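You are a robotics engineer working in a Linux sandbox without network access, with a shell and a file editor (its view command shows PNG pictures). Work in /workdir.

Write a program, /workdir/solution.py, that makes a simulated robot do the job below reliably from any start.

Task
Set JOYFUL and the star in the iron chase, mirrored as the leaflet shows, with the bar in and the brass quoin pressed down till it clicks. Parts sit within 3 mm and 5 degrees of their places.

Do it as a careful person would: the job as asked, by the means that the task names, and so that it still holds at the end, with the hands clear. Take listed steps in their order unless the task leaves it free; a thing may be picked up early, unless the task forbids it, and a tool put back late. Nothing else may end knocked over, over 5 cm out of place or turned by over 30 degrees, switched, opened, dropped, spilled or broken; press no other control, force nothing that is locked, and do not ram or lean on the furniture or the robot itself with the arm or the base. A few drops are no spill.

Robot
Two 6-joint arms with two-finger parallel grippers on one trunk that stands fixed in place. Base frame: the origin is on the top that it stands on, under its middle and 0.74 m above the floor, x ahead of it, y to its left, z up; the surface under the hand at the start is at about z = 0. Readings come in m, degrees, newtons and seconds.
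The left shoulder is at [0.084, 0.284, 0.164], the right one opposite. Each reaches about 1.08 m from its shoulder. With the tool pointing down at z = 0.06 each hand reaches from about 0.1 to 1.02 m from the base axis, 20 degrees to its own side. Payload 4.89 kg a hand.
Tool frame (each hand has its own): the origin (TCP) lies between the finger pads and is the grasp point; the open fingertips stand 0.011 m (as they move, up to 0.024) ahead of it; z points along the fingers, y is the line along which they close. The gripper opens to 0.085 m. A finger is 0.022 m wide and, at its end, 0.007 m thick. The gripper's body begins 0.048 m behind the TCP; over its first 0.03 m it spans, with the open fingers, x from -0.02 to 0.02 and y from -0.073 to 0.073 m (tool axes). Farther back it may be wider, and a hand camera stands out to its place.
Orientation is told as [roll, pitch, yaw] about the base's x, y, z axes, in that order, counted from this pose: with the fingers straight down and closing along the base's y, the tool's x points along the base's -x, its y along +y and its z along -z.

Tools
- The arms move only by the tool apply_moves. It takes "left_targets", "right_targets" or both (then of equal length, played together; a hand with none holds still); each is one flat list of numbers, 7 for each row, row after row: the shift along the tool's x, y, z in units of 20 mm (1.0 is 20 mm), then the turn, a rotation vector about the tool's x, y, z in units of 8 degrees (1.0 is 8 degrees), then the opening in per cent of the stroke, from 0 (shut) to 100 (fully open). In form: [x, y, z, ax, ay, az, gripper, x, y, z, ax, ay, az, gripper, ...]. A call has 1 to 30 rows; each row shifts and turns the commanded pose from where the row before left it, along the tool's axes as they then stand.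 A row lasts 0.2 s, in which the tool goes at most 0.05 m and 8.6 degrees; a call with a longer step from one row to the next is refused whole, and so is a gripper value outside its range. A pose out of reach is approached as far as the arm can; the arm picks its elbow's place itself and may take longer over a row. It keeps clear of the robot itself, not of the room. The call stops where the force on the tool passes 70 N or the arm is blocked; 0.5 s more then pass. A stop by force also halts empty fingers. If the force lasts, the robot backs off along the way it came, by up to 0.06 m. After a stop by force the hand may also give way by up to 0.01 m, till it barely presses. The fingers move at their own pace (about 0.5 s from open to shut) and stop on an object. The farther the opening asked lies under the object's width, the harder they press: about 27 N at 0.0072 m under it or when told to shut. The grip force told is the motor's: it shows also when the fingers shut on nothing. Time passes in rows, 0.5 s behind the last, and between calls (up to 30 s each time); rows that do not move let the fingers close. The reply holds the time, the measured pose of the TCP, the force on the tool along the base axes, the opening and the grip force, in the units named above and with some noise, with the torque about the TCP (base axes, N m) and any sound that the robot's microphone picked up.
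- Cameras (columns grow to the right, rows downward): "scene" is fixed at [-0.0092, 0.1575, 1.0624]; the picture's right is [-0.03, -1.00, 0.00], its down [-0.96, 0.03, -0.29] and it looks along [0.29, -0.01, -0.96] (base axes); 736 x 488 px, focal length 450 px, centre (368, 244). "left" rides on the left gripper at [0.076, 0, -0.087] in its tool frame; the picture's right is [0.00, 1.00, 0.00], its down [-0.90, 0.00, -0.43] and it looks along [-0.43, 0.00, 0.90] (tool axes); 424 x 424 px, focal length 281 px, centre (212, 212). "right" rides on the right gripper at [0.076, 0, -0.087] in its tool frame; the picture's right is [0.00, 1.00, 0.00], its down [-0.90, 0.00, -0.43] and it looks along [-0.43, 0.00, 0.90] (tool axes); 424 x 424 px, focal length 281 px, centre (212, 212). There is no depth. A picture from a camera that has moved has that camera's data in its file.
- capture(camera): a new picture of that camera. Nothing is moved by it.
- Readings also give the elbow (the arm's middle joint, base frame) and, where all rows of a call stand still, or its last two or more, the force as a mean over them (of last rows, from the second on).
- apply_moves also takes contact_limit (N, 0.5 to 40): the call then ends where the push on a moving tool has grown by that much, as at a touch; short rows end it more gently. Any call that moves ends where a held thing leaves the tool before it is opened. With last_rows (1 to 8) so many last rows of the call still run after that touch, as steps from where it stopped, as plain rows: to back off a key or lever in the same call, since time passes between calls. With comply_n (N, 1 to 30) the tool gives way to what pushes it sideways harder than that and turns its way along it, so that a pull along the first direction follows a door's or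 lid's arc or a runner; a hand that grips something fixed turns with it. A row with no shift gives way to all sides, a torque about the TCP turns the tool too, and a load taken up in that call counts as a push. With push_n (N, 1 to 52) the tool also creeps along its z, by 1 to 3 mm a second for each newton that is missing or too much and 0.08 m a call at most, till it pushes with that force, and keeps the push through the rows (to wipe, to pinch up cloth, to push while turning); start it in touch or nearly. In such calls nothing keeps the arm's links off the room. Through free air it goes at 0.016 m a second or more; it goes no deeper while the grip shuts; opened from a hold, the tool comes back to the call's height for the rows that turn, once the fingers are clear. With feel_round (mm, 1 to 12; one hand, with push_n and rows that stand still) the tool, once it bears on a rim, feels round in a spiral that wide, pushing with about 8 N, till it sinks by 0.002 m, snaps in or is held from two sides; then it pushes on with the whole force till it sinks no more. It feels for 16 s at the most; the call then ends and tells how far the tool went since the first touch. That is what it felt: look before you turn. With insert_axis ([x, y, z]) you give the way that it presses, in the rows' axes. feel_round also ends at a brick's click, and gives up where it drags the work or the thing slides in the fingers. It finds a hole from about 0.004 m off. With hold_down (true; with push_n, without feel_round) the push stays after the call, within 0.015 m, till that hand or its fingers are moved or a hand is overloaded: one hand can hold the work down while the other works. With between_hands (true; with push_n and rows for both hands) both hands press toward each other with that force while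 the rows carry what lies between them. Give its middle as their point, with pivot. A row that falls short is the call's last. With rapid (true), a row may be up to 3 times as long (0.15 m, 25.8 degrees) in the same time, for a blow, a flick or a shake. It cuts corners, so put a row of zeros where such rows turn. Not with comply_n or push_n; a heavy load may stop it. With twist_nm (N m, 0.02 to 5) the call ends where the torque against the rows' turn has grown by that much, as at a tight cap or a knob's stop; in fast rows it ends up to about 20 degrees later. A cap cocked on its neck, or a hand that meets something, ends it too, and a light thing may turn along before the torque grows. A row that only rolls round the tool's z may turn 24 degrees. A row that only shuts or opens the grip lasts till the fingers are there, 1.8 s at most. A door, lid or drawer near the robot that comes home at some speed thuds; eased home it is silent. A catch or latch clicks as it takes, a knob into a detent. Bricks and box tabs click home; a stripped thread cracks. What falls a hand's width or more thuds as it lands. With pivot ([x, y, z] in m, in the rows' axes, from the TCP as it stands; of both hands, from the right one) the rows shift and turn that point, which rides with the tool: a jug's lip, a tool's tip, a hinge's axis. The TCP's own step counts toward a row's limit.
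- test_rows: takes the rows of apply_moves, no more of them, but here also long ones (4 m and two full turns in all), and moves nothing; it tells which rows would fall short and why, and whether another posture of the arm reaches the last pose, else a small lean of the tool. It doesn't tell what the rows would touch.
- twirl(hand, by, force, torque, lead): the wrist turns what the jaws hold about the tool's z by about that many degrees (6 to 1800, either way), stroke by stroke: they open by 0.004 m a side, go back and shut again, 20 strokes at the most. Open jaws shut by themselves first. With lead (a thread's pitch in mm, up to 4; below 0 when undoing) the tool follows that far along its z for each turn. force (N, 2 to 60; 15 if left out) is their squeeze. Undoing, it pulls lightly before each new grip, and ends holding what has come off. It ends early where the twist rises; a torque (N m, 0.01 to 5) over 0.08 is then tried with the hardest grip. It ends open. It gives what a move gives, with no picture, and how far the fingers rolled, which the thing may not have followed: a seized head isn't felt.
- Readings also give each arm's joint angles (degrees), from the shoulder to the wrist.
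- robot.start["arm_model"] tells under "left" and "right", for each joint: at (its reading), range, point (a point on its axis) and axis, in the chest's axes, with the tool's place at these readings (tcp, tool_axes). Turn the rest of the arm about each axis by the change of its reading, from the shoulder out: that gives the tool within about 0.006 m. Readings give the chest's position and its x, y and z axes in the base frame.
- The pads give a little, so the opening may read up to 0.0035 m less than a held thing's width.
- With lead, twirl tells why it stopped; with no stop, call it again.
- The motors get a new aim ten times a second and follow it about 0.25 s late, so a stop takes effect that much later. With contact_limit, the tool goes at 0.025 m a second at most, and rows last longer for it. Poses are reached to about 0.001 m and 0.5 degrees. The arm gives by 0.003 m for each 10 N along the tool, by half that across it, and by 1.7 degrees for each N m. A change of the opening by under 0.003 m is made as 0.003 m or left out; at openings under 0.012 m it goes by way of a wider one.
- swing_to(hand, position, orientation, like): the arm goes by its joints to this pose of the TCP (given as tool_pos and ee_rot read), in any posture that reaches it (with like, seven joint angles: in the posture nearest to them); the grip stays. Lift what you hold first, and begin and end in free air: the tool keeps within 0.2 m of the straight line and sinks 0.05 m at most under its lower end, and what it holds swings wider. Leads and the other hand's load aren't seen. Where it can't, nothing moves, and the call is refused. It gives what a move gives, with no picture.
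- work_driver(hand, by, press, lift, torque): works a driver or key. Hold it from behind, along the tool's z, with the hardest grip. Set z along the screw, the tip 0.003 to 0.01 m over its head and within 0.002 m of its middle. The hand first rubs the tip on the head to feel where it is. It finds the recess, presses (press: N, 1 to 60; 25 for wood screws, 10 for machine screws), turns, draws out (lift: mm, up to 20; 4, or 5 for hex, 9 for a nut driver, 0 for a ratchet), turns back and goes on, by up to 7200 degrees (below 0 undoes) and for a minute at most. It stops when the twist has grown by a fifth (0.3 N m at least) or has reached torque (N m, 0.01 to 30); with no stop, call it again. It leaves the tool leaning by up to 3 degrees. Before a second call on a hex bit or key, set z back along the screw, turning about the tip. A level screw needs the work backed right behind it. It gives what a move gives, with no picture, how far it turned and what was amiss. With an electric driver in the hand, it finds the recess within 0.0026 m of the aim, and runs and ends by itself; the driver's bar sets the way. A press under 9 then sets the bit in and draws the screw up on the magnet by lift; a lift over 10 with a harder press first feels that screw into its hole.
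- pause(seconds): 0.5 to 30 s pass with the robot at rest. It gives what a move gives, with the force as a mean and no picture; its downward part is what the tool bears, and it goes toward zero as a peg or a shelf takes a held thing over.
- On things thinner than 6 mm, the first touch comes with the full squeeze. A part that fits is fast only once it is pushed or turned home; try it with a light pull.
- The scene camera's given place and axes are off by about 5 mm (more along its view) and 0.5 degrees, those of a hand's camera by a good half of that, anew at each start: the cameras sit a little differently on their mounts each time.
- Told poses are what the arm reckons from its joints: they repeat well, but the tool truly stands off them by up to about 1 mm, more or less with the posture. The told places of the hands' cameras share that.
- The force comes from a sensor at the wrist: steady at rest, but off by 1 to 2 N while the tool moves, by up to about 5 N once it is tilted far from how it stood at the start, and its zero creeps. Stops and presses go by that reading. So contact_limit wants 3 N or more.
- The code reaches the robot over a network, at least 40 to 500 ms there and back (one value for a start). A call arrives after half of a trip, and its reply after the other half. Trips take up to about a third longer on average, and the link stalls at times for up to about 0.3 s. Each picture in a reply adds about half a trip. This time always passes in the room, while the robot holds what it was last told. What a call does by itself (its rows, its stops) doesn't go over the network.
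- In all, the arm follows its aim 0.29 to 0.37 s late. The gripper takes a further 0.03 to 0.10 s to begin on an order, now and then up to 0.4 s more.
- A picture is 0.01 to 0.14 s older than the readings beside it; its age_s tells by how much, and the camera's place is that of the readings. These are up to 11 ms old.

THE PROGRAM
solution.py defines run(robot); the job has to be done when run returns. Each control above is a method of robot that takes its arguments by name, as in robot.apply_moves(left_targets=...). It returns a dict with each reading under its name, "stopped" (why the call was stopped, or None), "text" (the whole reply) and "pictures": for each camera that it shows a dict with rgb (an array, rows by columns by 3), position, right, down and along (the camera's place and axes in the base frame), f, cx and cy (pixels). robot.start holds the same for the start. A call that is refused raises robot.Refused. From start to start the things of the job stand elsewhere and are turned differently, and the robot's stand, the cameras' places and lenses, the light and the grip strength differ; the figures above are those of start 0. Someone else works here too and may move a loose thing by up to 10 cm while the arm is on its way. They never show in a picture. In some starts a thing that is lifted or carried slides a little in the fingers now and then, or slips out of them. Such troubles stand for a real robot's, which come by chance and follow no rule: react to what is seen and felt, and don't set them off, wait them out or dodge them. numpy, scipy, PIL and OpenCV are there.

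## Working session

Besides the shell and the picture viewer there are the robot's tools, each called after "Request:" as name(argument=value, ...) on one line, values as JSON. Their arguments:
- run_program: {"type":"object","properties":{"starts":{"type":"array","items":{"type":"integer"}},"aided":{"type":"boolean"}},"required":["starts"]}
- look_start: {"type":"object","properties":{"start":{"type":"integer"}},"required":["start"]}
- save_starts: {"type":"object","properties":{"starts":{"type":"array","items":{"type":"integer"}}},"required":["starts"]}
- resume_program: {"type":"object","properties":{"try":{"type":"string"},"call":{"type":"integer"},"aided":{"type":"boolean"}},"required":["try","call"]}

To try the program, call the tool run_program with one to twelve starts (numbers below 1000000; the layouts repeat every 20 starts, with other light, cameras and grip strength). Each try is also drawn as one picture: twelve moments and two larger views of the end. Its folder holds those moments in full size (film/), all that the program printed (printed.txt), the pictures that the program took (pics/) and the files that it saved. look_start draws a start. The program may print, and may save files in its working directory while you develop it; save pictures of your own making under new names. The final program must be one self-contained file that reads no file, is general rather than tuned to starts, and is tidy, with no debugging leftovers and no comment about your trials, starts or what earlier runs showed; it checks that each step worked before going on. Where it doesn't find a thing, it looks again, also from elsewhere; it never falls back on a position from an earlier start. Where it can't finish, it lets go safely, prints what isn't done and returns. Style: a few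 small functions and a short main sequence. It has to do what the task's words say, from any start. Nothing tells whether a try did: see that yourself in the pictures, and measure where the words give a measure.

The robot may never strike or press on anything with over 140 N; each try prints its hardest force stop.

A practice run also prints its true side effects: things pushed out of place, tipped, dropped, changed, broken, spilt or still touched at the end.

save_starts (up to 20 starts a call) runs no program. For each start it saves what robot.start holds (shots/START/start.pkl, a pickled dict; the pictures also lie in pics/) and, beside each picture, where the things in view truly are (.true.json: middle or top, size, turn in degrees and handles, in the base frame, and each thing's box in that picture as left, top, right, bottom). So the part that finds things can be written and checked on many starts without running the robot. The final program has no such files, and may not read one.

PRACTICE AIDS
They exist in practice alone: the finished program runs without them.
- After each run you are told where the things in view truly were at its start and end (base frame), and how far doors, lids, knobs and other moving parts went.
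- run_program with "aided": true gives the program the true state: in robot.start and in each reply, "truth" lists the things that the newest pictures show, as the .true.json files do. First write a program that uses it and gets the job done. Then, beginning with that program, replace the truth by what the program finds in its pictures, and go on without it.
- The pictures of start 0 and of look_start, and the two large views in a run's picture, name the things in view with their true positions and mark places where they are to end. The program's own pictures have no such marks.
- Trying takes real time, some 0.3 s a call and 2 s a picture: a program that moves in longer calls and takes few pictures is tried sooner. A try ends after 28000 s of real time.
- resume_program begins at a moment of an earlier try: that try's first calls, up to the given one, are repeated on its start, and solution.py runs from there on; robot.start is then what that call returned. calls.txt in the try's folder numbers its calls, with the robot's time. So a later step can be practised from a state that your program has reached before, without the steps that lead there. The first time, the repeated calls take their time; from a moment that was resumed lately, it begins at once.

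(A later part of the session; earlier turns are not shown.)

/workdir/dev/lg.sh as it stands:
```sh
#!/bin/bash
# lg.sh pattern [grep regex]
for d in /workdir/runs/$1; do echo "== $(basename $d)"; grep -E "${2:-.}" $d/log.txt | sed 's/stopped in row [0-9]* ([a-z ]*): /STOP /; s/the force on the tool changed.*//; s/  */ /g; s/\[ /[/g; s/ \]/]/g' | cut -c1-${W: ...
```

Request:
run_program(starts=[100,101,102,103,104,105,106,107,108,109])

```text
start 100: the program ran to its end; ended at 538 s after 370 calls; force stops 0; side effects: none; picture: runs/029_start100/film.png
truly, at the start (base frame, m): letter j block middle [0.296, 0.043, 0.02], turned 55.0 degrees; letter o block middle [0.399, -0.26, 0.016], turned -177.0 degrees; letter y block middle [0.138, 0.179, 0.018], turned -121.0 degrees; letter f block middle [0.249, -0.22, 0.02], turned -99.0 degrees; letter u block middle [0.265, 0.2, 0.02], turned -113.0 degrees; letter l block middle [0.364, 0.115, 0.02], turned -70.0 degrees; star block middle [0.28, 0.115, 0.02], turned -60.0 degrees; spacing bar middle [0.353, -0.025, 0.017], turned -90.0 degrees; brass quoin middle [0.319, -0.088, 0.019], turned 83.0 degrees; greeting in type leaflet middle [0.54, 0.027, 0.133], turned -94.0 degrees; envelope pack middle [0.57, 0.465, 0.01], turned -83.0 degrees; letterpress board middle [0.265, -0.025, 0.004], turned -90.0 degrees
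truly, at the end (base frame, m): letter j block middle [0.233, -0.107, 0.025], turned -90.0 degrees; letter o block middle [0.233, -0.082, 0.025], turned -90.0 degrees; letter y block middle [0.233, -0.054, 0.025], turned -90.0 degrees; letter f block middle [0.233, -0.03, 0.025], turned -90.0 degrees; letter u block middle [0.233, -0.005, 0.025], turned -90.0 degrees; letter l block middle [0.233, 0.02, 0.025], turned -90.0 degrees; star block middle [0.233, 0.047, 0.025], turned -90.0 degrees; spacing bar middle [0.208, -0.026, 0.022], turned -90.0 degrees; brass quoin middle [0.19, -0.025, 0.024], turned 89.0 degrees; jute twine middle [0.58, -0.455, 0.037], turned 90.0 degrees; greeting in type leaflet middle [0.54, 0.027, 0.133], turned -94.0 degrees
Setback: the left arm was stopped: stopped in row 5 (left hand): the held thing left the tool; the commanded pose is now the measured one.
Done: all is set and the quoin is home.

start 101: the program ran to its end; ended at 623 s after 384 calls; force stops 0; side effects: none; picture: runs/029_start101/film.png
truly, at the start (base frame, m): letter j block middle [0.366, 0.07, 0.02], turned 32.0 degrees; letter o block middle [0.227, -0.286, 0.02], turned -90.0 degrees; letter y block middle [0.139, 0.092, 0.018], turned -123.0 degrees; letter f block middle [0.322, -0.321, 0.02], turned 59.0 degrees; letter u block middle [0.135, 0.029, 0.017], turned 80.0 degrees; letter l block middle [0.362, -0.242, 0.02], turned 66.0 degrees; star block middle [0.308, 0.01, 0.02], turned 107.0 degrees; spacing bar middle [0.329, -0.125, 0.017], turned -61.0 degrees; brass quoin middle [0.358, 0.01, 0.019], turned 80.0 degrees; greeting in type leaflet middle [0.538, -0.1, 0.133], turned -95.0 degrees; envelope pack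 middle [0.57, 0.365, 0.01], turned -83.0 degrees; letterpress board middle [0.265, -0.125, 0.004], turned -90.0 degrees; iron chase middle [0.215, -0.125, 0.017], turned -90.0 degrees; jute twine middle [0.58, -0.555, 0.037], turned 90.0 degrees
truly, at the end (base frame, m): letter j block middle [0.233, -0.207, 0.025], turned -90.0 degrees; letter o block middle [0.233, -0.182, 0.025], turned -90.0 degrees; letter y block middle [0.233, -0.154, 0.025], turned -90.0 degrees; letter f block middle [0.233, -0.13, 0.025], turned -90.0 degrees; letter u block middle [0.234, -0.105, 0.025], turned -90.0 degrees; letter l block middle [0.233, -0.08, 0.025], turned -90.0 degrees; star block middle [0.234, -0.053, 0.025], turned -90.0 degrees; spacing bar middle [0.208, -0.125, 0.022], turned -90.0 degrees; brass quoin middle [0.19, -0.125, 0.024], turned 90.0 degrees; greeting in type leaflet middle [0.538, -0.1, 0.133], turned -95.0 degrees; envelope pack middle [0.57, 0.365, 0.01], turned -83.0 degrees
Setback: U does not lie where it was seen.
Done: all is set and the quoin is home.

start 102: the program ran to its end; ended at 481 s after 337 calls; force stops 0; side effects: none; picture: runs/029_start102/film.png
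truly, at the start (base frame, m): letter j block middle [0.431, -0.001, 0.02], turned 72.0 degrees; letter o block middle [0.184, -0.226, 0.017], turned -90.0 degrees; letter y block middle [0.222, 0.14, 0.02], turned -101.0 degrees; letter f block middle [0.325, -0.24, 0.02], turned -10.0 degrees; letter u block middle [0.403, 0.246, 0.017], turned 31.0 degrees; letter l block middle [0.382, -0.236, 0.02], turned 68.0 degrees; star block middle [0.42, -0.151, 0.02], turned -56.0 degrees; spacing bar middle [0.363, -0.014, 0.017], turned -104.0 degrees; brass quoin middle [0.313, -0.189, 0.019], turned 174.0 degrees; greeting in type leaflet middle [0.606, 0.02, 0.133], turned -88.0 degrees; jute twine middle [0.63, -0.455, 0.037], turned 90.0 degrees; letterpress board middle [0.315, -0.025, 0.004], turned -90.0 degrees; envelope pack middle [0.62, 0.465, 0.01], turned -83.0 degrees
truly, at the end (base frame, m): letter j block middle [0.284, -0.107, 0.025], turned -90.0 degrees; letter o block middle [0.284, -0.082, 0.025], turned -90.0 degrees; letter y block middle [0.284, -0.054, 0.025], turned -90.0 degrees; letter f block middle [0.284, -0.03, 0.025], turned -90.0 degrees; letter u block middle [0.284, -0.005, 0.025], turned -90.0 degrees; letter l block middle [0.284, 0.02, 0.025], turned -90.0 degrees; star block middle [0.284, 0.047, 0.025], turned -90.0 degrees; spacing bar middle [0.259, -0.026, 0.022], turned -90.0 degrees; brass quoin middle [0.24, -0.025, 0.024], turned -90.0 degrees
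Done: all is set and the quoin is home.

start 103: the program ran to its end; ended at 1041 s after 668 calls; force stops 0; side effects: none; picture: runs/029_start103/film.png
truly, at the start (base frame, m): letter j block middle [0.274, 0.106, 0.02], turned 106.0 degrees; letter o block middle [0.201, 0.064, 0.02], turned -163.0 degrees; letter y block middle [0.352, 0.183, 0.02], turned 31.0 degrees; letter f block middle [0.266, -0.243, 0.02], turned -121.0 degrees; letter u block middle [0.295, 0.182, 0.02], turned 47.0 degrees; letter l block middle [0.362, -0.2, 0.02], turned -128.0 degrees; star block middle [0.371, 0.078, 0.02], turned -180.0 degrees; spacing bar middle [0.394, -0.059, 0.014], turned 97.0 degrees; brass quoin middle [0.301, -0.075, 0.019], turned -90.0 degrees; greeting in type leaflet middle [0.548, -0.009, 0.133], turned -90.0 degrees; envelope pack middle [0.57, 0.415, 0.01], turned -83.0 degrees; letterpress board middle [0.265, -0.075, 0.004], turned -90.0 degrees; iron chase middle [0.215, -0.075, 0.017], turned -90.0 degrees
truly, at the end (base frame, m): letter j block middle [0.234, -0.157, 0.025], turned -90.0 degrees; letter o block middle [0.234, -0.132, 0.025], turned 90.0 degrees; letter y block middle [0.234, -0.104, 0.025], turned -90.0 degrees; letter f block middle [0.234, -0.08, 0.025], turned -90.0 degrees; letter u block middle [0.234, -0.054, 0.025], turned -90.0 degrees; letter l block middle [0.234, -0.03, 0.025], turned -90.0 degrees; star block middle [0.233, -0.003, 0.025], turned -90.0 degrees; spacing bar middle [0.209, -0.075, 0.022], turned 90.0 degrees; brass quoin middle [0.19, -0.075, 0.024], turned -90.0 degrees
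Setback: the right arm was stopped: stopped in row 13 (right hand): the held thing left the tool; the commanded pose is now the measured one.
Setback: star does not go into its place.
Setback: bar had to be drawn into the open.
Setback: bar had to be drawn into the open.
Setback: the right arm was stopped: stopped in row 5 (right hand): the held thing left the tool; the commanded pose is now the measured one.
Setback: bar had to be drawn into the open.
Setback: bar had to be drawn into the open.
Setback: the right arm was stopped: stopped in row 9 (right hand): the held thing left the tool; the commanded pose is now the measured one.
Done: all is set and the quoin is home.

start 104: the program ran to its end; ended at 590 s after 340 calls; force stops 0; side effects: none; picture: runs/029_start104/film.png
truly, at the start (base frame, m): letter j block middle [0.426, -0.014, 0.02], turned 169.0 degrees; letter o block middle [0.209, -0.01, 0.02], turned -29.0 degrees; letter y block middle [0.335, 0.078, 0.02], turned 175.0 degrees; letter f block middle [0.344, -0.229, 0.02], turned -74.0 degrees; letter u block middle [0.246, 0.067, 0.02], turned 2.0 degrees; letter l block middle [0.377, -0.3, 0.02], turned -10.0 degrees; star block middle [0.305, -0.005, 0.02], turned 67.0 degrees; spacing bar middle [0.403, -0.175, 0.017], turned -90.0 degrees; brass quoin middle [0.357, -0.104, 0.019], turned -62.0 degrees; envelope pack middle [0.62, 0.315, 0.01], turned -83.0 degrees; greeting in type leaflet middle [0.583, -0.164, 0.133], turned -89.0 degrees; letterpress board middle [0.315, -0.175, 0.004], turned -90.0 degrees; iron chase middle [0.265, -0.175, 0.017], turned -90.0 degrees
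truly, at the end (base frame, m): letter j block middle [0.284, -0.257, 0.025], turned -90.0 degrees; letter o block middle [0.283, -0.232, 0.025], turned -90.0 degrees; letter y block middle [0.283, -0.204, 0.025], turned -90.0 degrees; letter f block middle [0.283, -0.18, 0.025], turned -90.0 degrees; letter u block middle [0.283, -0.155, 0.025], turned -90.0 degrees; letter l block middle [0.283, -0.13, 0.025], turned -90.0 degrees; star block middle [0.283, -0.103, 0.025], turned -90.0 degrees; spacing bar middle [0.258, -0.175, 0.022], turned -90.0 degrees; brass quoin middle [0.24, -0.175, 0.024], turned -90.0 degrees; greeting in type leaflet middle [0.583, -0.164, 0.133], turned -89.0 degrees; envelope pack middle [0.62, 0.315, 0.01], turned -83.0 degrees
Done: all is set and the quoin is home.

start 105: the program ran to its end; ended at 510 s after 360 calls; force stops 0; side effects: none; picture: runs/029_start105/film.png
truly, at the start (base frame, m): letter j block middle [0.397, 0.162, 0.02], turned -135.0 degrees; letter o block middle [0.221, -0.246, 0.02], turned 83.0 degrees; letter y block middle [0.256, 0.149, 0.02], turned 147.0 degrees; letter f block middle [0.302, -0.241, 0.02], turned 125.0 degrees; letter u block middle [0.365, 0.23, 0.02], turned -9.0 degrees; letter l block middle [0.346, -0.099, 0.02], turned -30.0 degrees; star block middle [0.345, 0.062, 0.02], turned 96.0 degrees; spacing bar middle [0.403, -0.025, 0.017], turned -90.0 degrees; brass quoin middle [0.351, -0.025, 0.019], turned -90.0 degrees; greeting in type leaflet middle [0.579, 0.043, 0.133], turned -90.0 degrees; envelope pack middle [0.62, 0.465, 0.01], turned -83.0 degrees; letterpress board middle [0.315, -0.025, 0.004], turned -90.0 degrees; iron chase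 middle [0.265, -0.025, 0.017], turned -90.0 degrees
truly, at the end (base frame, m): letter j block middle [0.284, -0.107, 0.025], turned -90.0 degrees; letter o block middle [0.284, -0.082, 0.025], turned 90.0 degrees; letter y block middle [0.284, -0.054, 0.025], turned -90.0 degrees; letter f block middle [0.284, -0.03, 0.025], turned -90.0 degrees; letter u block middle [0.284, -0.005, 0.025], turned -90.0 degrees; letter l block middle [0.284, 0.02, 0.025], turned -90.0 degrees; star block middle [0.284, 0.047, 0.025], turned -90.0 degrees; spacing bar middle [0.259, -0.025, 0.022], turned -90.0 degrees; brass quoin middle [0.24, -0.025, 0.024], turned -90.0 degrees; greeting in type leaflet middle [0.579, 0.043, 0.133], turned -90.0 degrees
Setback: J does not lie where it was seen.
Done: all is set and the quoin is home.

start 106: the program ran to its end; ended at 700 s after 383 calls; force stops 0; side effects: none; picture: runs/029_start106/film.png
truly, at the start (base frame, m): letter j block middle [0.254, 0.077, 0.02], turned 162.0 degrees; letter o block middle [0.116, -0.261, 0.02], turned -14.0 degrees; letter y block middle [0.232, 0.163, 0.02], turned -35.0 degrees; letter f block middle [0.344, -0.29, 0.017], turned 86.0 degrees; letter u block middle [0.14, 0.171, 0.02], turned -132.0 degrees; letter l block middle [0.254, -0.233, 0.02], turned -155.0 degrees; star block middle [0.25, 0.01, 0.02], turned -93.0 degrees; spacing bar middle [0.303, -0.075, 0.017], turned -90.0 degrees; brass quoin middle [0.251, -0.075, 0.019], turned -90.0 degrees; envelope pack middle [0.52, 0.415, 0.01], turned -83.0 degrees; greeting in type leaflet middle [0.483, 0.053, 0.133], turned -94.0 degrees
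truly, at the end (base frame, m): letter j block middle [0.184, -0.157, 0.025], turned -90.0 degrees; letter o block middle [0.184, -0.133, 0.025], turned -90.0 degrees; letter y block middle [0.184, -0.105, 0.025], turned -90.0 degrees; letter f block middle [0.184, -0.08, 0.025], turned -90.0 degrees; letter u block middle [0.183, -0.055, 0.025], turned -90.0 degrees; letter l block middle [0.183, -0.031, 0.025], turned -90.0 degrees; star block middle [0.183, -0.003, 0.025], turned -90.0 degrees; spacing bar middle [0.158, -0.075, 0.022], turned -90.0 degrees; brass quoin middle [0.14, -0.075, 0.024], turned -90.0 degrees; greeting in type leaflet middle [0.483, 0.053, 0.133], turned -94.0 degrees
Done: all is set and the quoin is home.

start 107: the program ran to its end; ended at 702 s after 434 calls; force stops 0; side effects: none; picture: runs/029_start107/film.png
truly, at the start (base frame, m): letter j block middle [0.353, -0.021, 0.02], turned -129.0 degrees; letter o block middle [0.316, -0.346, 0.017], turned -137.0 degrees; letter y block middle [0.208, 0.071, 0.02], turned -74.0 degrees; letter f block middle [0.322, -0.236, 0.02], turned 85.0 degrees; letter u block middle [0.197, 0.179, 0.02], turned 46.0 degrees; letter l block middle [0.42, -0.236, 0.02], turned -167.0 degrees; star block middle [0.384, 0.077, 0.02], turned -134.0 degrees; spacing bar middle [0.403, -0.075, 0.017], turned -90.0 degrees; brass quoin middle [0.343, -0.11, 0.019], turned -107.0 degrees; greeting in type leaflet middle [0.577, -0.072, 0.133], turned -87.0 degrees; envelope pack middle [0.62, 0.415, 0.01], turned -83.0 degrees; jute twine middle [0.63, -0.505, 0.037], turned 90.0 degrees
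truly, at the end (base frame, m): letter j block middle [0.284, -0.157, 0.025], turned -90.0 degrees; letter o block middle [0.284, -0.132, 0.025], turned -90.0 degrees; letter y block middle [0.284, -0.104, 0.025], turned -90.0 degrees; letter f block middle [0.284, -0.08, 0.025], turned -90.0 degrees; letter u block middle [0.284, -0.055, 0.025], turned -90.0 degrees; letter l block middle [0.284, -0.03, 0.025], turned -90.0 degrees; star block middle [0.284, -0.003, 0.025], turned -90.0 degrees; spacing bar middle [0.259, -0.076, 0.022], turned 90.0 degrees; brass quoin middle [0.24, -0.075, 0.024], turned -90.0 degrees; greeting in type leaflet middle [0.577, -0.072, 0.133], turned -87.0 degrees
Setback: J does not lie where it was seen.
Setback: bar did not come up.
Done: all is set and the quoin is home.

start 108: the program ran to its end; ended at 572 s after 345 calls; force stops 0; side effects: none; picture: runs/029_start108/film.png
truly, at the start (base frame, m): letter j block middle [0.302, 0.183, 0.02], turned -110.0 degrees; letter o block middle [0.394, -0.284, 0.02], turned -40.0 degrees; letter y block middle [0.276, 0.134, 0.02], turned -120.0 degrees; letter f block middle [0.298, -0.162, 0.02], turned 157.0 degrees; letter u block middle [0.188, 0.212, 0.018], turned -84.0 degrees; letter l block middle [0.361, -0.083, 0.02], turned -114.0 degrees; star block middle [0.392, 0.127, 0.02], turned 135.0 degrees; spacing bar middle [0.403, -0.025, 0.017], turned -90.0 degrees; brass quoin middle [0.327, 0.126, 0.019], turned -82.0 degrees; greeting in type leaflet middle [0.596, -0.087, 0.133], turned -95.0 degrees; envelope pack middle [0.62, 0.465, 0.01], turned -83.0 degrees; letterpress board middle [0.315, -0.025, 0.004], turned -90.0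 degrees; iron chase middle [0.265, -0.025, 0.017], turned -90.0 degrees
truly, at the end (base frame, m): letter j block middle [0.284, -0.107, 0.025], turned -90.0 degrees; letter o block middle [0.284, -0.082, 0.025], turned -90.0 degrees; letter y block middle [0.284, -0.054, 0.025], turned -90.0 degrees; letter f block middle [0.284, -0.03, 0.025], turned -90.0 degrees; letter u block middle [0.284, -0.005, 0.025], turned -90.0 degrees; letter l block middle [0.284, 0.02, 0.025], turned -90.0 degrees; star block middle [0.284, 0.047, 0.025], turned -90.0 degrees; spacing bar middle [0.259, -0.025, 0.022], turned -90.0 degrees; brass quoin middle [0.24, -0.025, 0.024], turned -90.0 degrees; greeting in type leaflet middle [0.596, -0.087, 0.133], turned -95.0 degrees
Done: all is set and the quoin is home.

start 109: the program ran to its end; ended at 489 s after 337 calls; force stops 0; side effects: none; picture: runs/029_start109/film.png
truly, at the start (base frame, m): letter j block middle [0.427, 0.063, 0.02], turned 37.0 degrees; letter o block middle [0.27, -0.294, 0.02], turned 76.0 degrees; letter y block middle [0.245, 0.058, 0.02], turned 96.0 degrees; letter f block middle [0.34, -0.309, 0.02], turned -24.0 degrees; letter u block middle [0.204, 0.131, 0.02], turned -165.0 degrees; letter l block middle [0.445, -0.255, 0.017], turned -37.0 degrees; star block middle [0.301, 0.091, 0.02], turned 105.0 degrees; spacing bar middle [0.403, -0.125, 0.017], turned -90.0 degrees; brass quoin middle [0.354, -0.151, 0.019], turned 136.0 degrees; greeting in type leaflet middle [0.591, -0.103, 0.133], turned -87.0 degrees; envelope pack middle [0.62, 0.365, 0.01], turned -83.0 degrees; letterpress board middle [0.315, -0.125, 0.004], turned -90.0 degrees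; iron chase middle [0.265, -0.125, 0.017], turned -90.0 degrees
truly, at the end (base frame, m): letter j block middle [0.284, -0.207, 0.025], turned -90.0 degrees; letter o block middle [0.284, -0.182, 0.025], turned 90.0 degrees; letter y block middle [0.284, -0.154, 0.025], turned -90.0 degrees; letter f block middle [0.284, -0.13, 0.025], turned -90.0 degrees; letter u block middle [0.284, -0.105, 0.025], turned -90.0 degrees; letter l block middle [0.284, -0.08, 0.025], turned -90.0 degrees; star block middle [0.284, -0.053, 0.025], turned -90.0 degrees; spacing bar middle [0.259, -0.125, 0.022], turned -90.0 degrees; brass quoin middle [0.24, -0.125, 0.024], turned 90.0 degrees; greeting in type leaflet middle [0.591, -0.103, 0.133], turned -87.0 degrees; envelope pack middle [0.62, 0.365, 0.01], turned -83.0 degrees
Done: all is set and the quoin is home.
```

```bash
cd /workdir; W=200 bash dev/lg.sh '029_start103' 'found|pick|TROUBLE|drag|SHORT|gap|in hand bar|plan rej|no way|mount' | tail -90; W=200 bash dev/lg.sh '029_start107' 'TROUBLE|drag|SHORT|bar|mount'
```

```text
 255 found star 1.06 [371. 78. 19.] -90/0 False
 255 pick star rolls 0 right hold [-0. 0. 26.65] lean 0 open 50 moved [-0.41 -0.16 0.] [0.01 0. 0.17]
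 258 gap 36.0 36.0
 262 SHORT [0.02 -0.26 0.18] [-0.4 0.2 -0.8] STOP the held thing left the tool; the commanded pose is now the measured one
 262 TROUBLE the right arm was stopped: STOP the held thing left the tool; the commanded pose is now the measured one 
 275 found star 0.83 [234. -3. 30.] 2/21 False
 278 found bar 0.87 [395. -60. 15.] 7/20 False
 280 found quoin 0.94 [301. -76. 19.] 0/0 False
 288 LOOK 40 pick
 288 found star 1.03 [233. -3. 30.] 3/21 False
 288 pick star rolls 0 right hold [-0. 0. 26.65] lean 21 open 50 moved [-0.76 -0.21 -0.05] [-0.19 0.01 0.16]
 292 gap 36.0 36.0
 299 SHORT [-0.77 -0. -5.54] [-0.5 -0.1 1.3] STOP 
 303 SHORT [0.11 0.09 -5.7] [0.1 0.3 1.1] STOP 
 303 TROUBLE star does not go into its place 
 311 SHORT [-0.18 0.9 -13.46] [-0.2 0.1 0.2] STOP 
 324 found star 0.95 [305. 84. 19.] 0/0 False
 326 found bar 0.87 [395. -59. 15.] 7/20 False
 327 found quoin 0.91 [302. -76. 19.] -0/0 False
 328 found L 0.87 [229. -25. 24.] 6/0 False
 335 LOOK 46 pick
 335 found L 1.00 [229. -25. 24.] 6/0 False
 335 pick L rolls 0 right hold [2.5 0. 26.65] lean 0 open 50 moved [-0.04 0.08 0.01] [0.01 -0. -0.19]
 339 gap 36.0 36.0
 358 LOOK 50 pick
 358 found star 1.08 [305. 84. 19.] 0/0 False
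 358 pick star rolls 0 right hold [-0. 0. 26.65] lean 0 open 50 moved [0.06 -0.17 0.01] [0.01 0. -0.06]
 361 gap 36.0 36.0
 397 drag bar [30. -0.05 0.] True
 400 SHORT [-0.43 1.08 8.79] [-1.2 -0.4 5.7] []
 409 dragged [27.74 0.68 -13.69] [-2.8 -0.6 5.2]
 409 TROUBLE bar had to be drawn into the open 
 428 found bar 0.58 [421. -60. 9.] 2/0 False
 430 found quoin 0.67 [302. -76. 19.] -0/0 False
 448 drag bar [18.21 67.59 0.] True
 459 dragged [19.83 66.46 -2.81] [-0.3 -2.6 5.3]
 459 TROUBLE bar had to be drawn into the open 
 470 found bar 0.82 [441. 7. 9.] -178/0 False
 472 found quoin 0.91 [301. -75. 19.] -0/0 False
 500 LOOK 62 pick
 500 found bar 1.01 [440. 7. 9.] -178/0 False
 500 pick bar rolls 0 right hold [40. 0. 26.4] lean 20 open 26 moved [-0.93 0.22 0.] [0. -0.01 -0.06]
 502 gap 14.9 19.31205927086476
 504 SHORT [37.35 -59.91 6.09] [-1. 0.2 -0.4] STOP the held thing left the tool; the commanded pose is now the measured one
 504 TROUBLE the right arm was stopped: STOP the held thing left the tool; the commanded pose is now the measured one 
 514 found bar 0.89 [414. 32. 9.] 5/0 False
 515 found quoin 0.90 [302. -75. 19.] 0/0 False
 527 drag bar [25.97 15.03 0.] True
 538 dragged [24.36 15.01 -2.6] [-2.9 -0.6 5.]
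 538 TROUBLE bar had to be drawn into the open 
 554 found bar 0.55 [437. 47. 7.] 32/90 False
 556 found quoin 0.69 [302. -75. 19.] 0/0 False
 568 drag bar [0. 40. 0.] True
 569 SHORT [0.97 0.25 -1.5] [-0.4 0.2 0.1] STOP 
 580 dragged [1.23 37.95 1.4] [-0.6 -1.8 3.9]
 580 TROUBLE bar had to be drawn into the open 
 592 found quoin 0.90 [301. -76. 19.] 0/0 False
 593 found bar 0.83 [438. 83. 9.] 5/0 False
 611 LOOK 72 pick
 611 found bar 1.00 [437. 84. 9.] 5/0 False
 611 pick bar rolls 0 right hold [-0. 0. 26.4] lean 20 open 26 moved [-0.68 0.56 0.01] [-0.02 0. -0.05]
 613 gap 14.9 19.31205927086476
 621 in hand bar fit 0.55 moved [-0.16 0.04 -0.01] [0. 0.01 0.04]
 624 SHORT [0.17 0.86 -1.64] [-0.2 0.8 0.1] STOP 
 628 LOOK 74 pick
 628 found bar 1.10 [329. 44. 18.] 180/0 False
 628 pick bar rolls 0 right hold [-0. 0. 26.4] lean 0 open 28 moved [3.56 -0. 0.01] [-0.01 0. -0.06]
 631 gap 14.0 14.0
 639 in hand bar fit 0.97 moved [-0.16 -0. -0.01] [-0. 0.01 -0.01]
 643 in hand bar fit 1.00 moved [-0.01 0.01 -0.01] [0. 0.01 0.]
 666 LOOK 79 pick
 666 found quoin 0.93 [301. -75. 19.] 0/0 False
 666 pick quoin rolls 0 right hold [2.5 0. 24.5] lean 0 open 64 moved [0. 0.42 0.01] [-0. 0.01 0.11]
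 669 gap 50.0 50.0
 672 SHORT [0.78 -0.07 0.7] [-0.2 0.4 -0.9] STOP the held thing left the tool; the commanded pose is now the measured one
 672 TROUBLE the right arm was stopped: STOP the held thing left the tool; the commanded pose is now the measured one 
 684 found quoin 0.60 [185. -75. 34.] 163/36 False
 702 LOOK 85 pick
 702 found quoin 0.71 [186. -75. 35.] -180/57 False
 706 LOOK 86 pick
 706 found quoin 0.96 [185. -75. 35.] -180/58 False
 706 pick quoin rolls 1 right hold [0. 0. 28.85] lean 15 open 64 moved [-0.62 0.03 0.15] [0.1 0.66 -0.19]
 709 gap 50.0 50.0
 718 SHORT [-1.84 -0.79 -1.12] [0.6 0.2 -0.6] STOP 
 722 LOOK 88 pick
 722 found quoin 1.05 [326. -55. 19.] 90/0 False
 722 pick quoin rolls 0 right hold [2.5 0. 24.5] lean 0 open 64 moved [-0.01 0.86 0.01] [-0. -0.01 0.16]
 725 gap 50.0 50.0
 742 SHORT [-0.79 -0.7 -2.68] [-0.4 -0.2 0.8] STOP 
 753 SHORT [-0. -0.47 6.3] [-0.1 0.3 -0.7] []
== 029_start107
 24 mount left 0.9683257918552036 [265. -75.04 13.57] 0.018905737471471073
 40 mount right 0.9629248197734295 [265.38 -75.16 13.83] 0.007905097027199716
 56 found bar 0.96 [403. -75. 18.] -0/0 False
 65 TROUBLE J does not lie where it was seen 
 77 found bar 0.93 [404. -75. 17.] 0/0 False
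 131 SHORT [-0.46 0.18 -2.42] [0.3 -0.1 0.8] STOP 
 314 found bar 1.05 [403. -75. 18.] -0/0 False
 314 pick bar rolls 0 left hold [-0. 0. 26.4] lean 0 open 28 moved [-0.75 0.68 0.01] [-0. 0. -0.06]
 319 SHORT [-0.4 0.88 0.71] [0.4 0. 0.1] STOP the held thing left the tool; the commanded pose is now the measured one
 319 TROUBLE bar did not come up 
 340 found bar 0.59 [382. -75. 18.] 178/0 False
 349 found bar 0.70 [383. -75. 16.] -156/90 False
 354 found bar 0.79 [382. -75. 16.] -166/90 False
 354 pick bar rolls 2 left hold [-2.5 0. 27.21] lean 30 open 25 moved [-0.18 -0.03 0.] [-0.08 -0. -0.]
 363 in hand bar fit 0.72 moved [-0.16 0.03 0.] [-0. -0. 0.02]
 378 found bar 1.01 [356. 145. 99.] 0/90 False
 378 pick bar rolls 1 left hold [0. 0. 24.4] lean 60 open 28 moved [0.21 0.37 0.02] [-0.02 0.23 -0.01]
 386 in hand bar fit 0.95 moved [-0.2 -0.02 -0.03] [-0. -0.01 -0.04]
 395 found bar 1.08 [315. 105. 18.] 90/0 False
 395 pick bar rolls 0 left hold [-0. 0. 26.4] lean 0 open 28 moved [-0.36 0.3 0.01] [-0.01 -0. -0.07]
 406 in hand bar fit 0.89 moved [0.07 0.02 -0.] [0. 0. 0.02]
 410 in hand bar fit 0.99 moved [0.01 0.01 -0.01] [0. 0.01 0.01]
 426 squeeze bar 59.5 [0.1 0.1 0.3] 10.7
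 429 SEAT bar fit 0.95 score 0.95 41 [-0.42 -0.48 0.] free 0.95 [-0.43 -0.48 0.07] 0.1
 452 SHORT [-0.92 -0.29 -0.77] [0.9 0. 0.2] STOP 
 462 SHORT [0.06 -0.64 6.42] [-2.6 4.3 20.7] ['head pan, tilt: [-6.6, 64.3]', 'heard: snap']
 463 SHORT [0. 0.33 7.3] [0.2 -0.3 -0.2] ['head pan, tilt: [-6.6, 64.3]']
 472 SEAT bar fit 0.91 score 0.91 89 [-0.43 -0.58 0.] free 0.91 [-0.1 -0.56 0.64] 1.0
```

View /workdir/runs/029_start103/film.png

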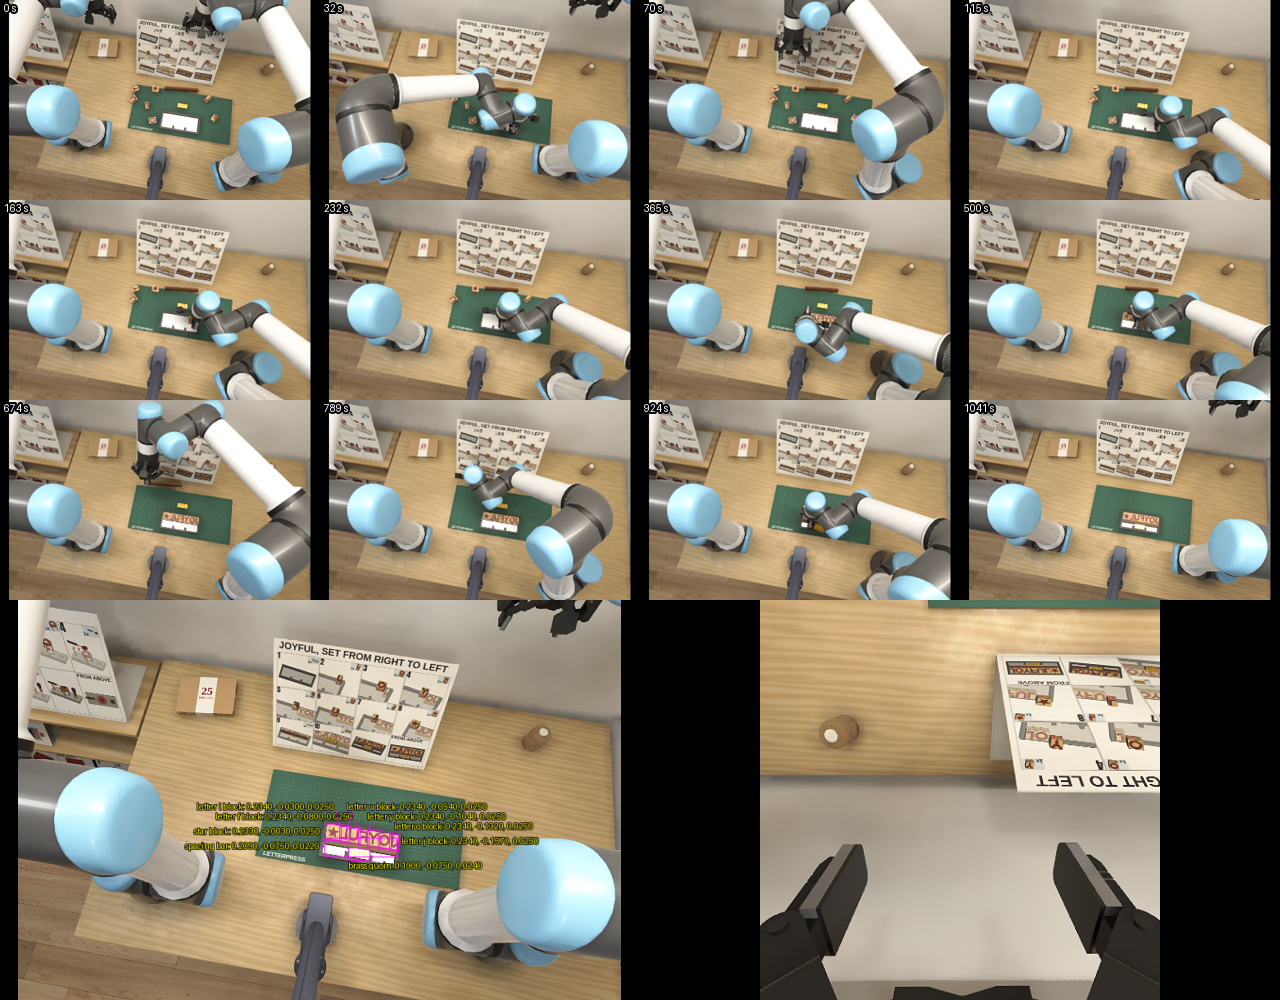

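```bash
cd /workdir/dev; cat rec.py; cat sim.py | head -60; W=200 bash lg.sh '029_start103' 'LOOK|drag|plan|no way' | sed -n 48,75p
```

```text
from dl import *
def load(run): return pickle.load(open(f'/workdir/runs/{run}/record.pkl','rb'))
def rview(r,corr=None):
    T=r['told'];pic=dict(rgb=r['rgb'],f=r['f'],cx=212,cy=212,position=T[:3,3]/1000,right=T[:3,0],down=T[:3,1],along=T[:3,2])
    return View(pic,T@(r['corr'] if corr is None else corr),make_hand(r['gap'],r['tool']))
def rscene(r):
    s=Scene()
    for t in [s.board,s.leaflet,s.chase,*s.parts]: t.pose=r['poses'][t.name]
    for p in s.parts: p.seat=r['seats'][p.name]
    return s
from rec import *
BRD={1:(265,-125),2:(315,-25),4:(315,-175)}
class FakeRobot:
    Refused=RuntimeError
    def __init__(s,n): s.start=pickle.load(open(f'/workdir/shots/{n%20}/start.pkl','rb'))
    def test_rows(s,**k): return {'text':''}
def tscene(n):
    T=truth(n);S=Scene();b=np.array(T['board']['centre'][:2])*1e3 if 'board' in T else np.array(BRD[n%20],float)
    S.board.pose=pose((*b,8));S.chase.pose=pose((b[0]-50,b[1],13));S.bare_mat=place(S.board.pose,box_skin([(-120,-260,0),(120,260,0)],4))
    L=T['leaflet'];S.leaflet.pose=pose((*np.array(L['centre'][:2])*1e3,0),(L['yaw']+90)*Z)@pose((-95,0,0),26*Y)
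    for p in S.parts:
        t=T.get(p.name)
        if not t or t['tilt']==90:continue
        c=np.array(t['centre'])*1e3-(0,0,0.85*(p.name in TYPE));f=pose(c,(t['yaw']+90)*Z)
        if t['tilt']:
            d=c[:2]-b;o=np.abs(d)-(120,260);out=np.sign(d)*(o>o.max()-1e-6)
            f=nudged(f,np.r_[0,0,0,np.cross(Z,[*out,0])*t['tilt']],np.eye(3))
        else:f[2,3]=p.half[2]+t['foot_top_z'][0]*1e3
        p.pose=f
    if n%20 in(10,11):
        C=pickle.load(open('/workdir/tmp/C.pkl','rb'));s=n%20+20;cache=f'/workdir/tmp/side{s}.pkl'
        p=S.parts[0 if s==30 else 3]
        try:p.pose=pickle.load(open(cache,'rb'))
        except IOError:
            sv=[o for o in pickle.load(open(f'/workdir/runs/009_start{s}/views.pkl','rb')) if o['tag']=='survey']
            S.find_parts([mkview(o,C[s,o['side']]) for o in sv],[p]);pickle.dump(p.pose,open(cache,'wb'))
    return S
class Dry(Worker):
    def __init__(s,n,S=None):
        super().__init__(FakeRobot(n));s.scene=S or tscene(n);s.planner=Planner(s.scene);s.out=[]
        for a in s.arms:a.aim=a.tool=a.parking;a.measured=True
    def use(s,arm):
        if arm is not s.arm:s.arm.aim=s.arm.parking;s.arms.reverse()
    def pick(s,part,tr):
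        tool=part.pose@np.linalg.inv(tr.grasp.hold);end=tr.goal@np.linalg.inv(tr.grasp.hold)
        s.held=part;s.arm.aim=backed(end,45)
        s.out.append('%s:%s%d/%d,w%d+%d'%(part.name,s.arm.side[0],angle(tool[:3,2],-Z),angle(end[:3,2],-Z),tr.grasp.width,tr.opening-tr.grasp.width));return True
    def insert(s,target):
        s.held.seat=place_in_chase(s.held);s.held.pose=s.scene.chase.pose@s.held.seat;s.held=None
    def lay(s,part,goal):
        s.held.pose=goal;s.held=None;s.out[-1]+='>stage'
if __name__=='__main__':
  for n in map(int,sys.argv[1:]) if len(sys.argv)>1 else range(19):
    w=Dry(n);t0=time.time()
    for p in w.scene.parts:
        if p.pose is None:p.seat=place_in_chase(p);p.pose=w.scene.chase.pose@p.seat;continue
        for _ in range(4):
            if p.seat is None:
                try:w.advance(p)
                except Trouble as e:w.out.append(p.name+':FAIL');break
        if p.seat is None:p.seat=place_in_chase(p);p.pose=w.scene.chase.pose@p.seat
    print(n,*w.out,'t%.0f'%(time.time()-t0),flush=True)
 335 LOOK 46 pick
 342 LOOK 47 measure
 345 LOOK 48 measure
 355 LOOK 49 inspect
 358 LOOK 50 pick
 365 LOOK 51 measure
 369 LOOK 52 measure
 378 LOOK 53 inspect
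 380 LOOK 54 close_up
 387 LOOK 55 inspect
 397 drag bar [30. -0.05 0.] True
 409 dragged [27.74 0.68 -13.69] [-2.8 -0.6 5.2]
 414 LOOK 56 look_down
 416 LOOK 57 look_down
 418 LOOK 58 look_down
 448 drag bar [18.21 67.59 0.] True
 459 dragged [19.83 66.46 -2.81] [-0.3 -2.6 5.3]
 464 LOOK 59 look_down
 465 LOOK 60 look_down
 467 LOOK 61 look_down
 500 LOOK 62 pick
 508 LOOK 63 look_down
 510 LOOK 64 look_down
 512 LOOK 65 look_down
 527 drag bar [25.97 15.03 0.] True
 538 dragged [24.36 15.01 -2.6] [-2.9 -0.6 5.]
 542 LOOK 66 look_down
 544 LOOK 67 look_down
```

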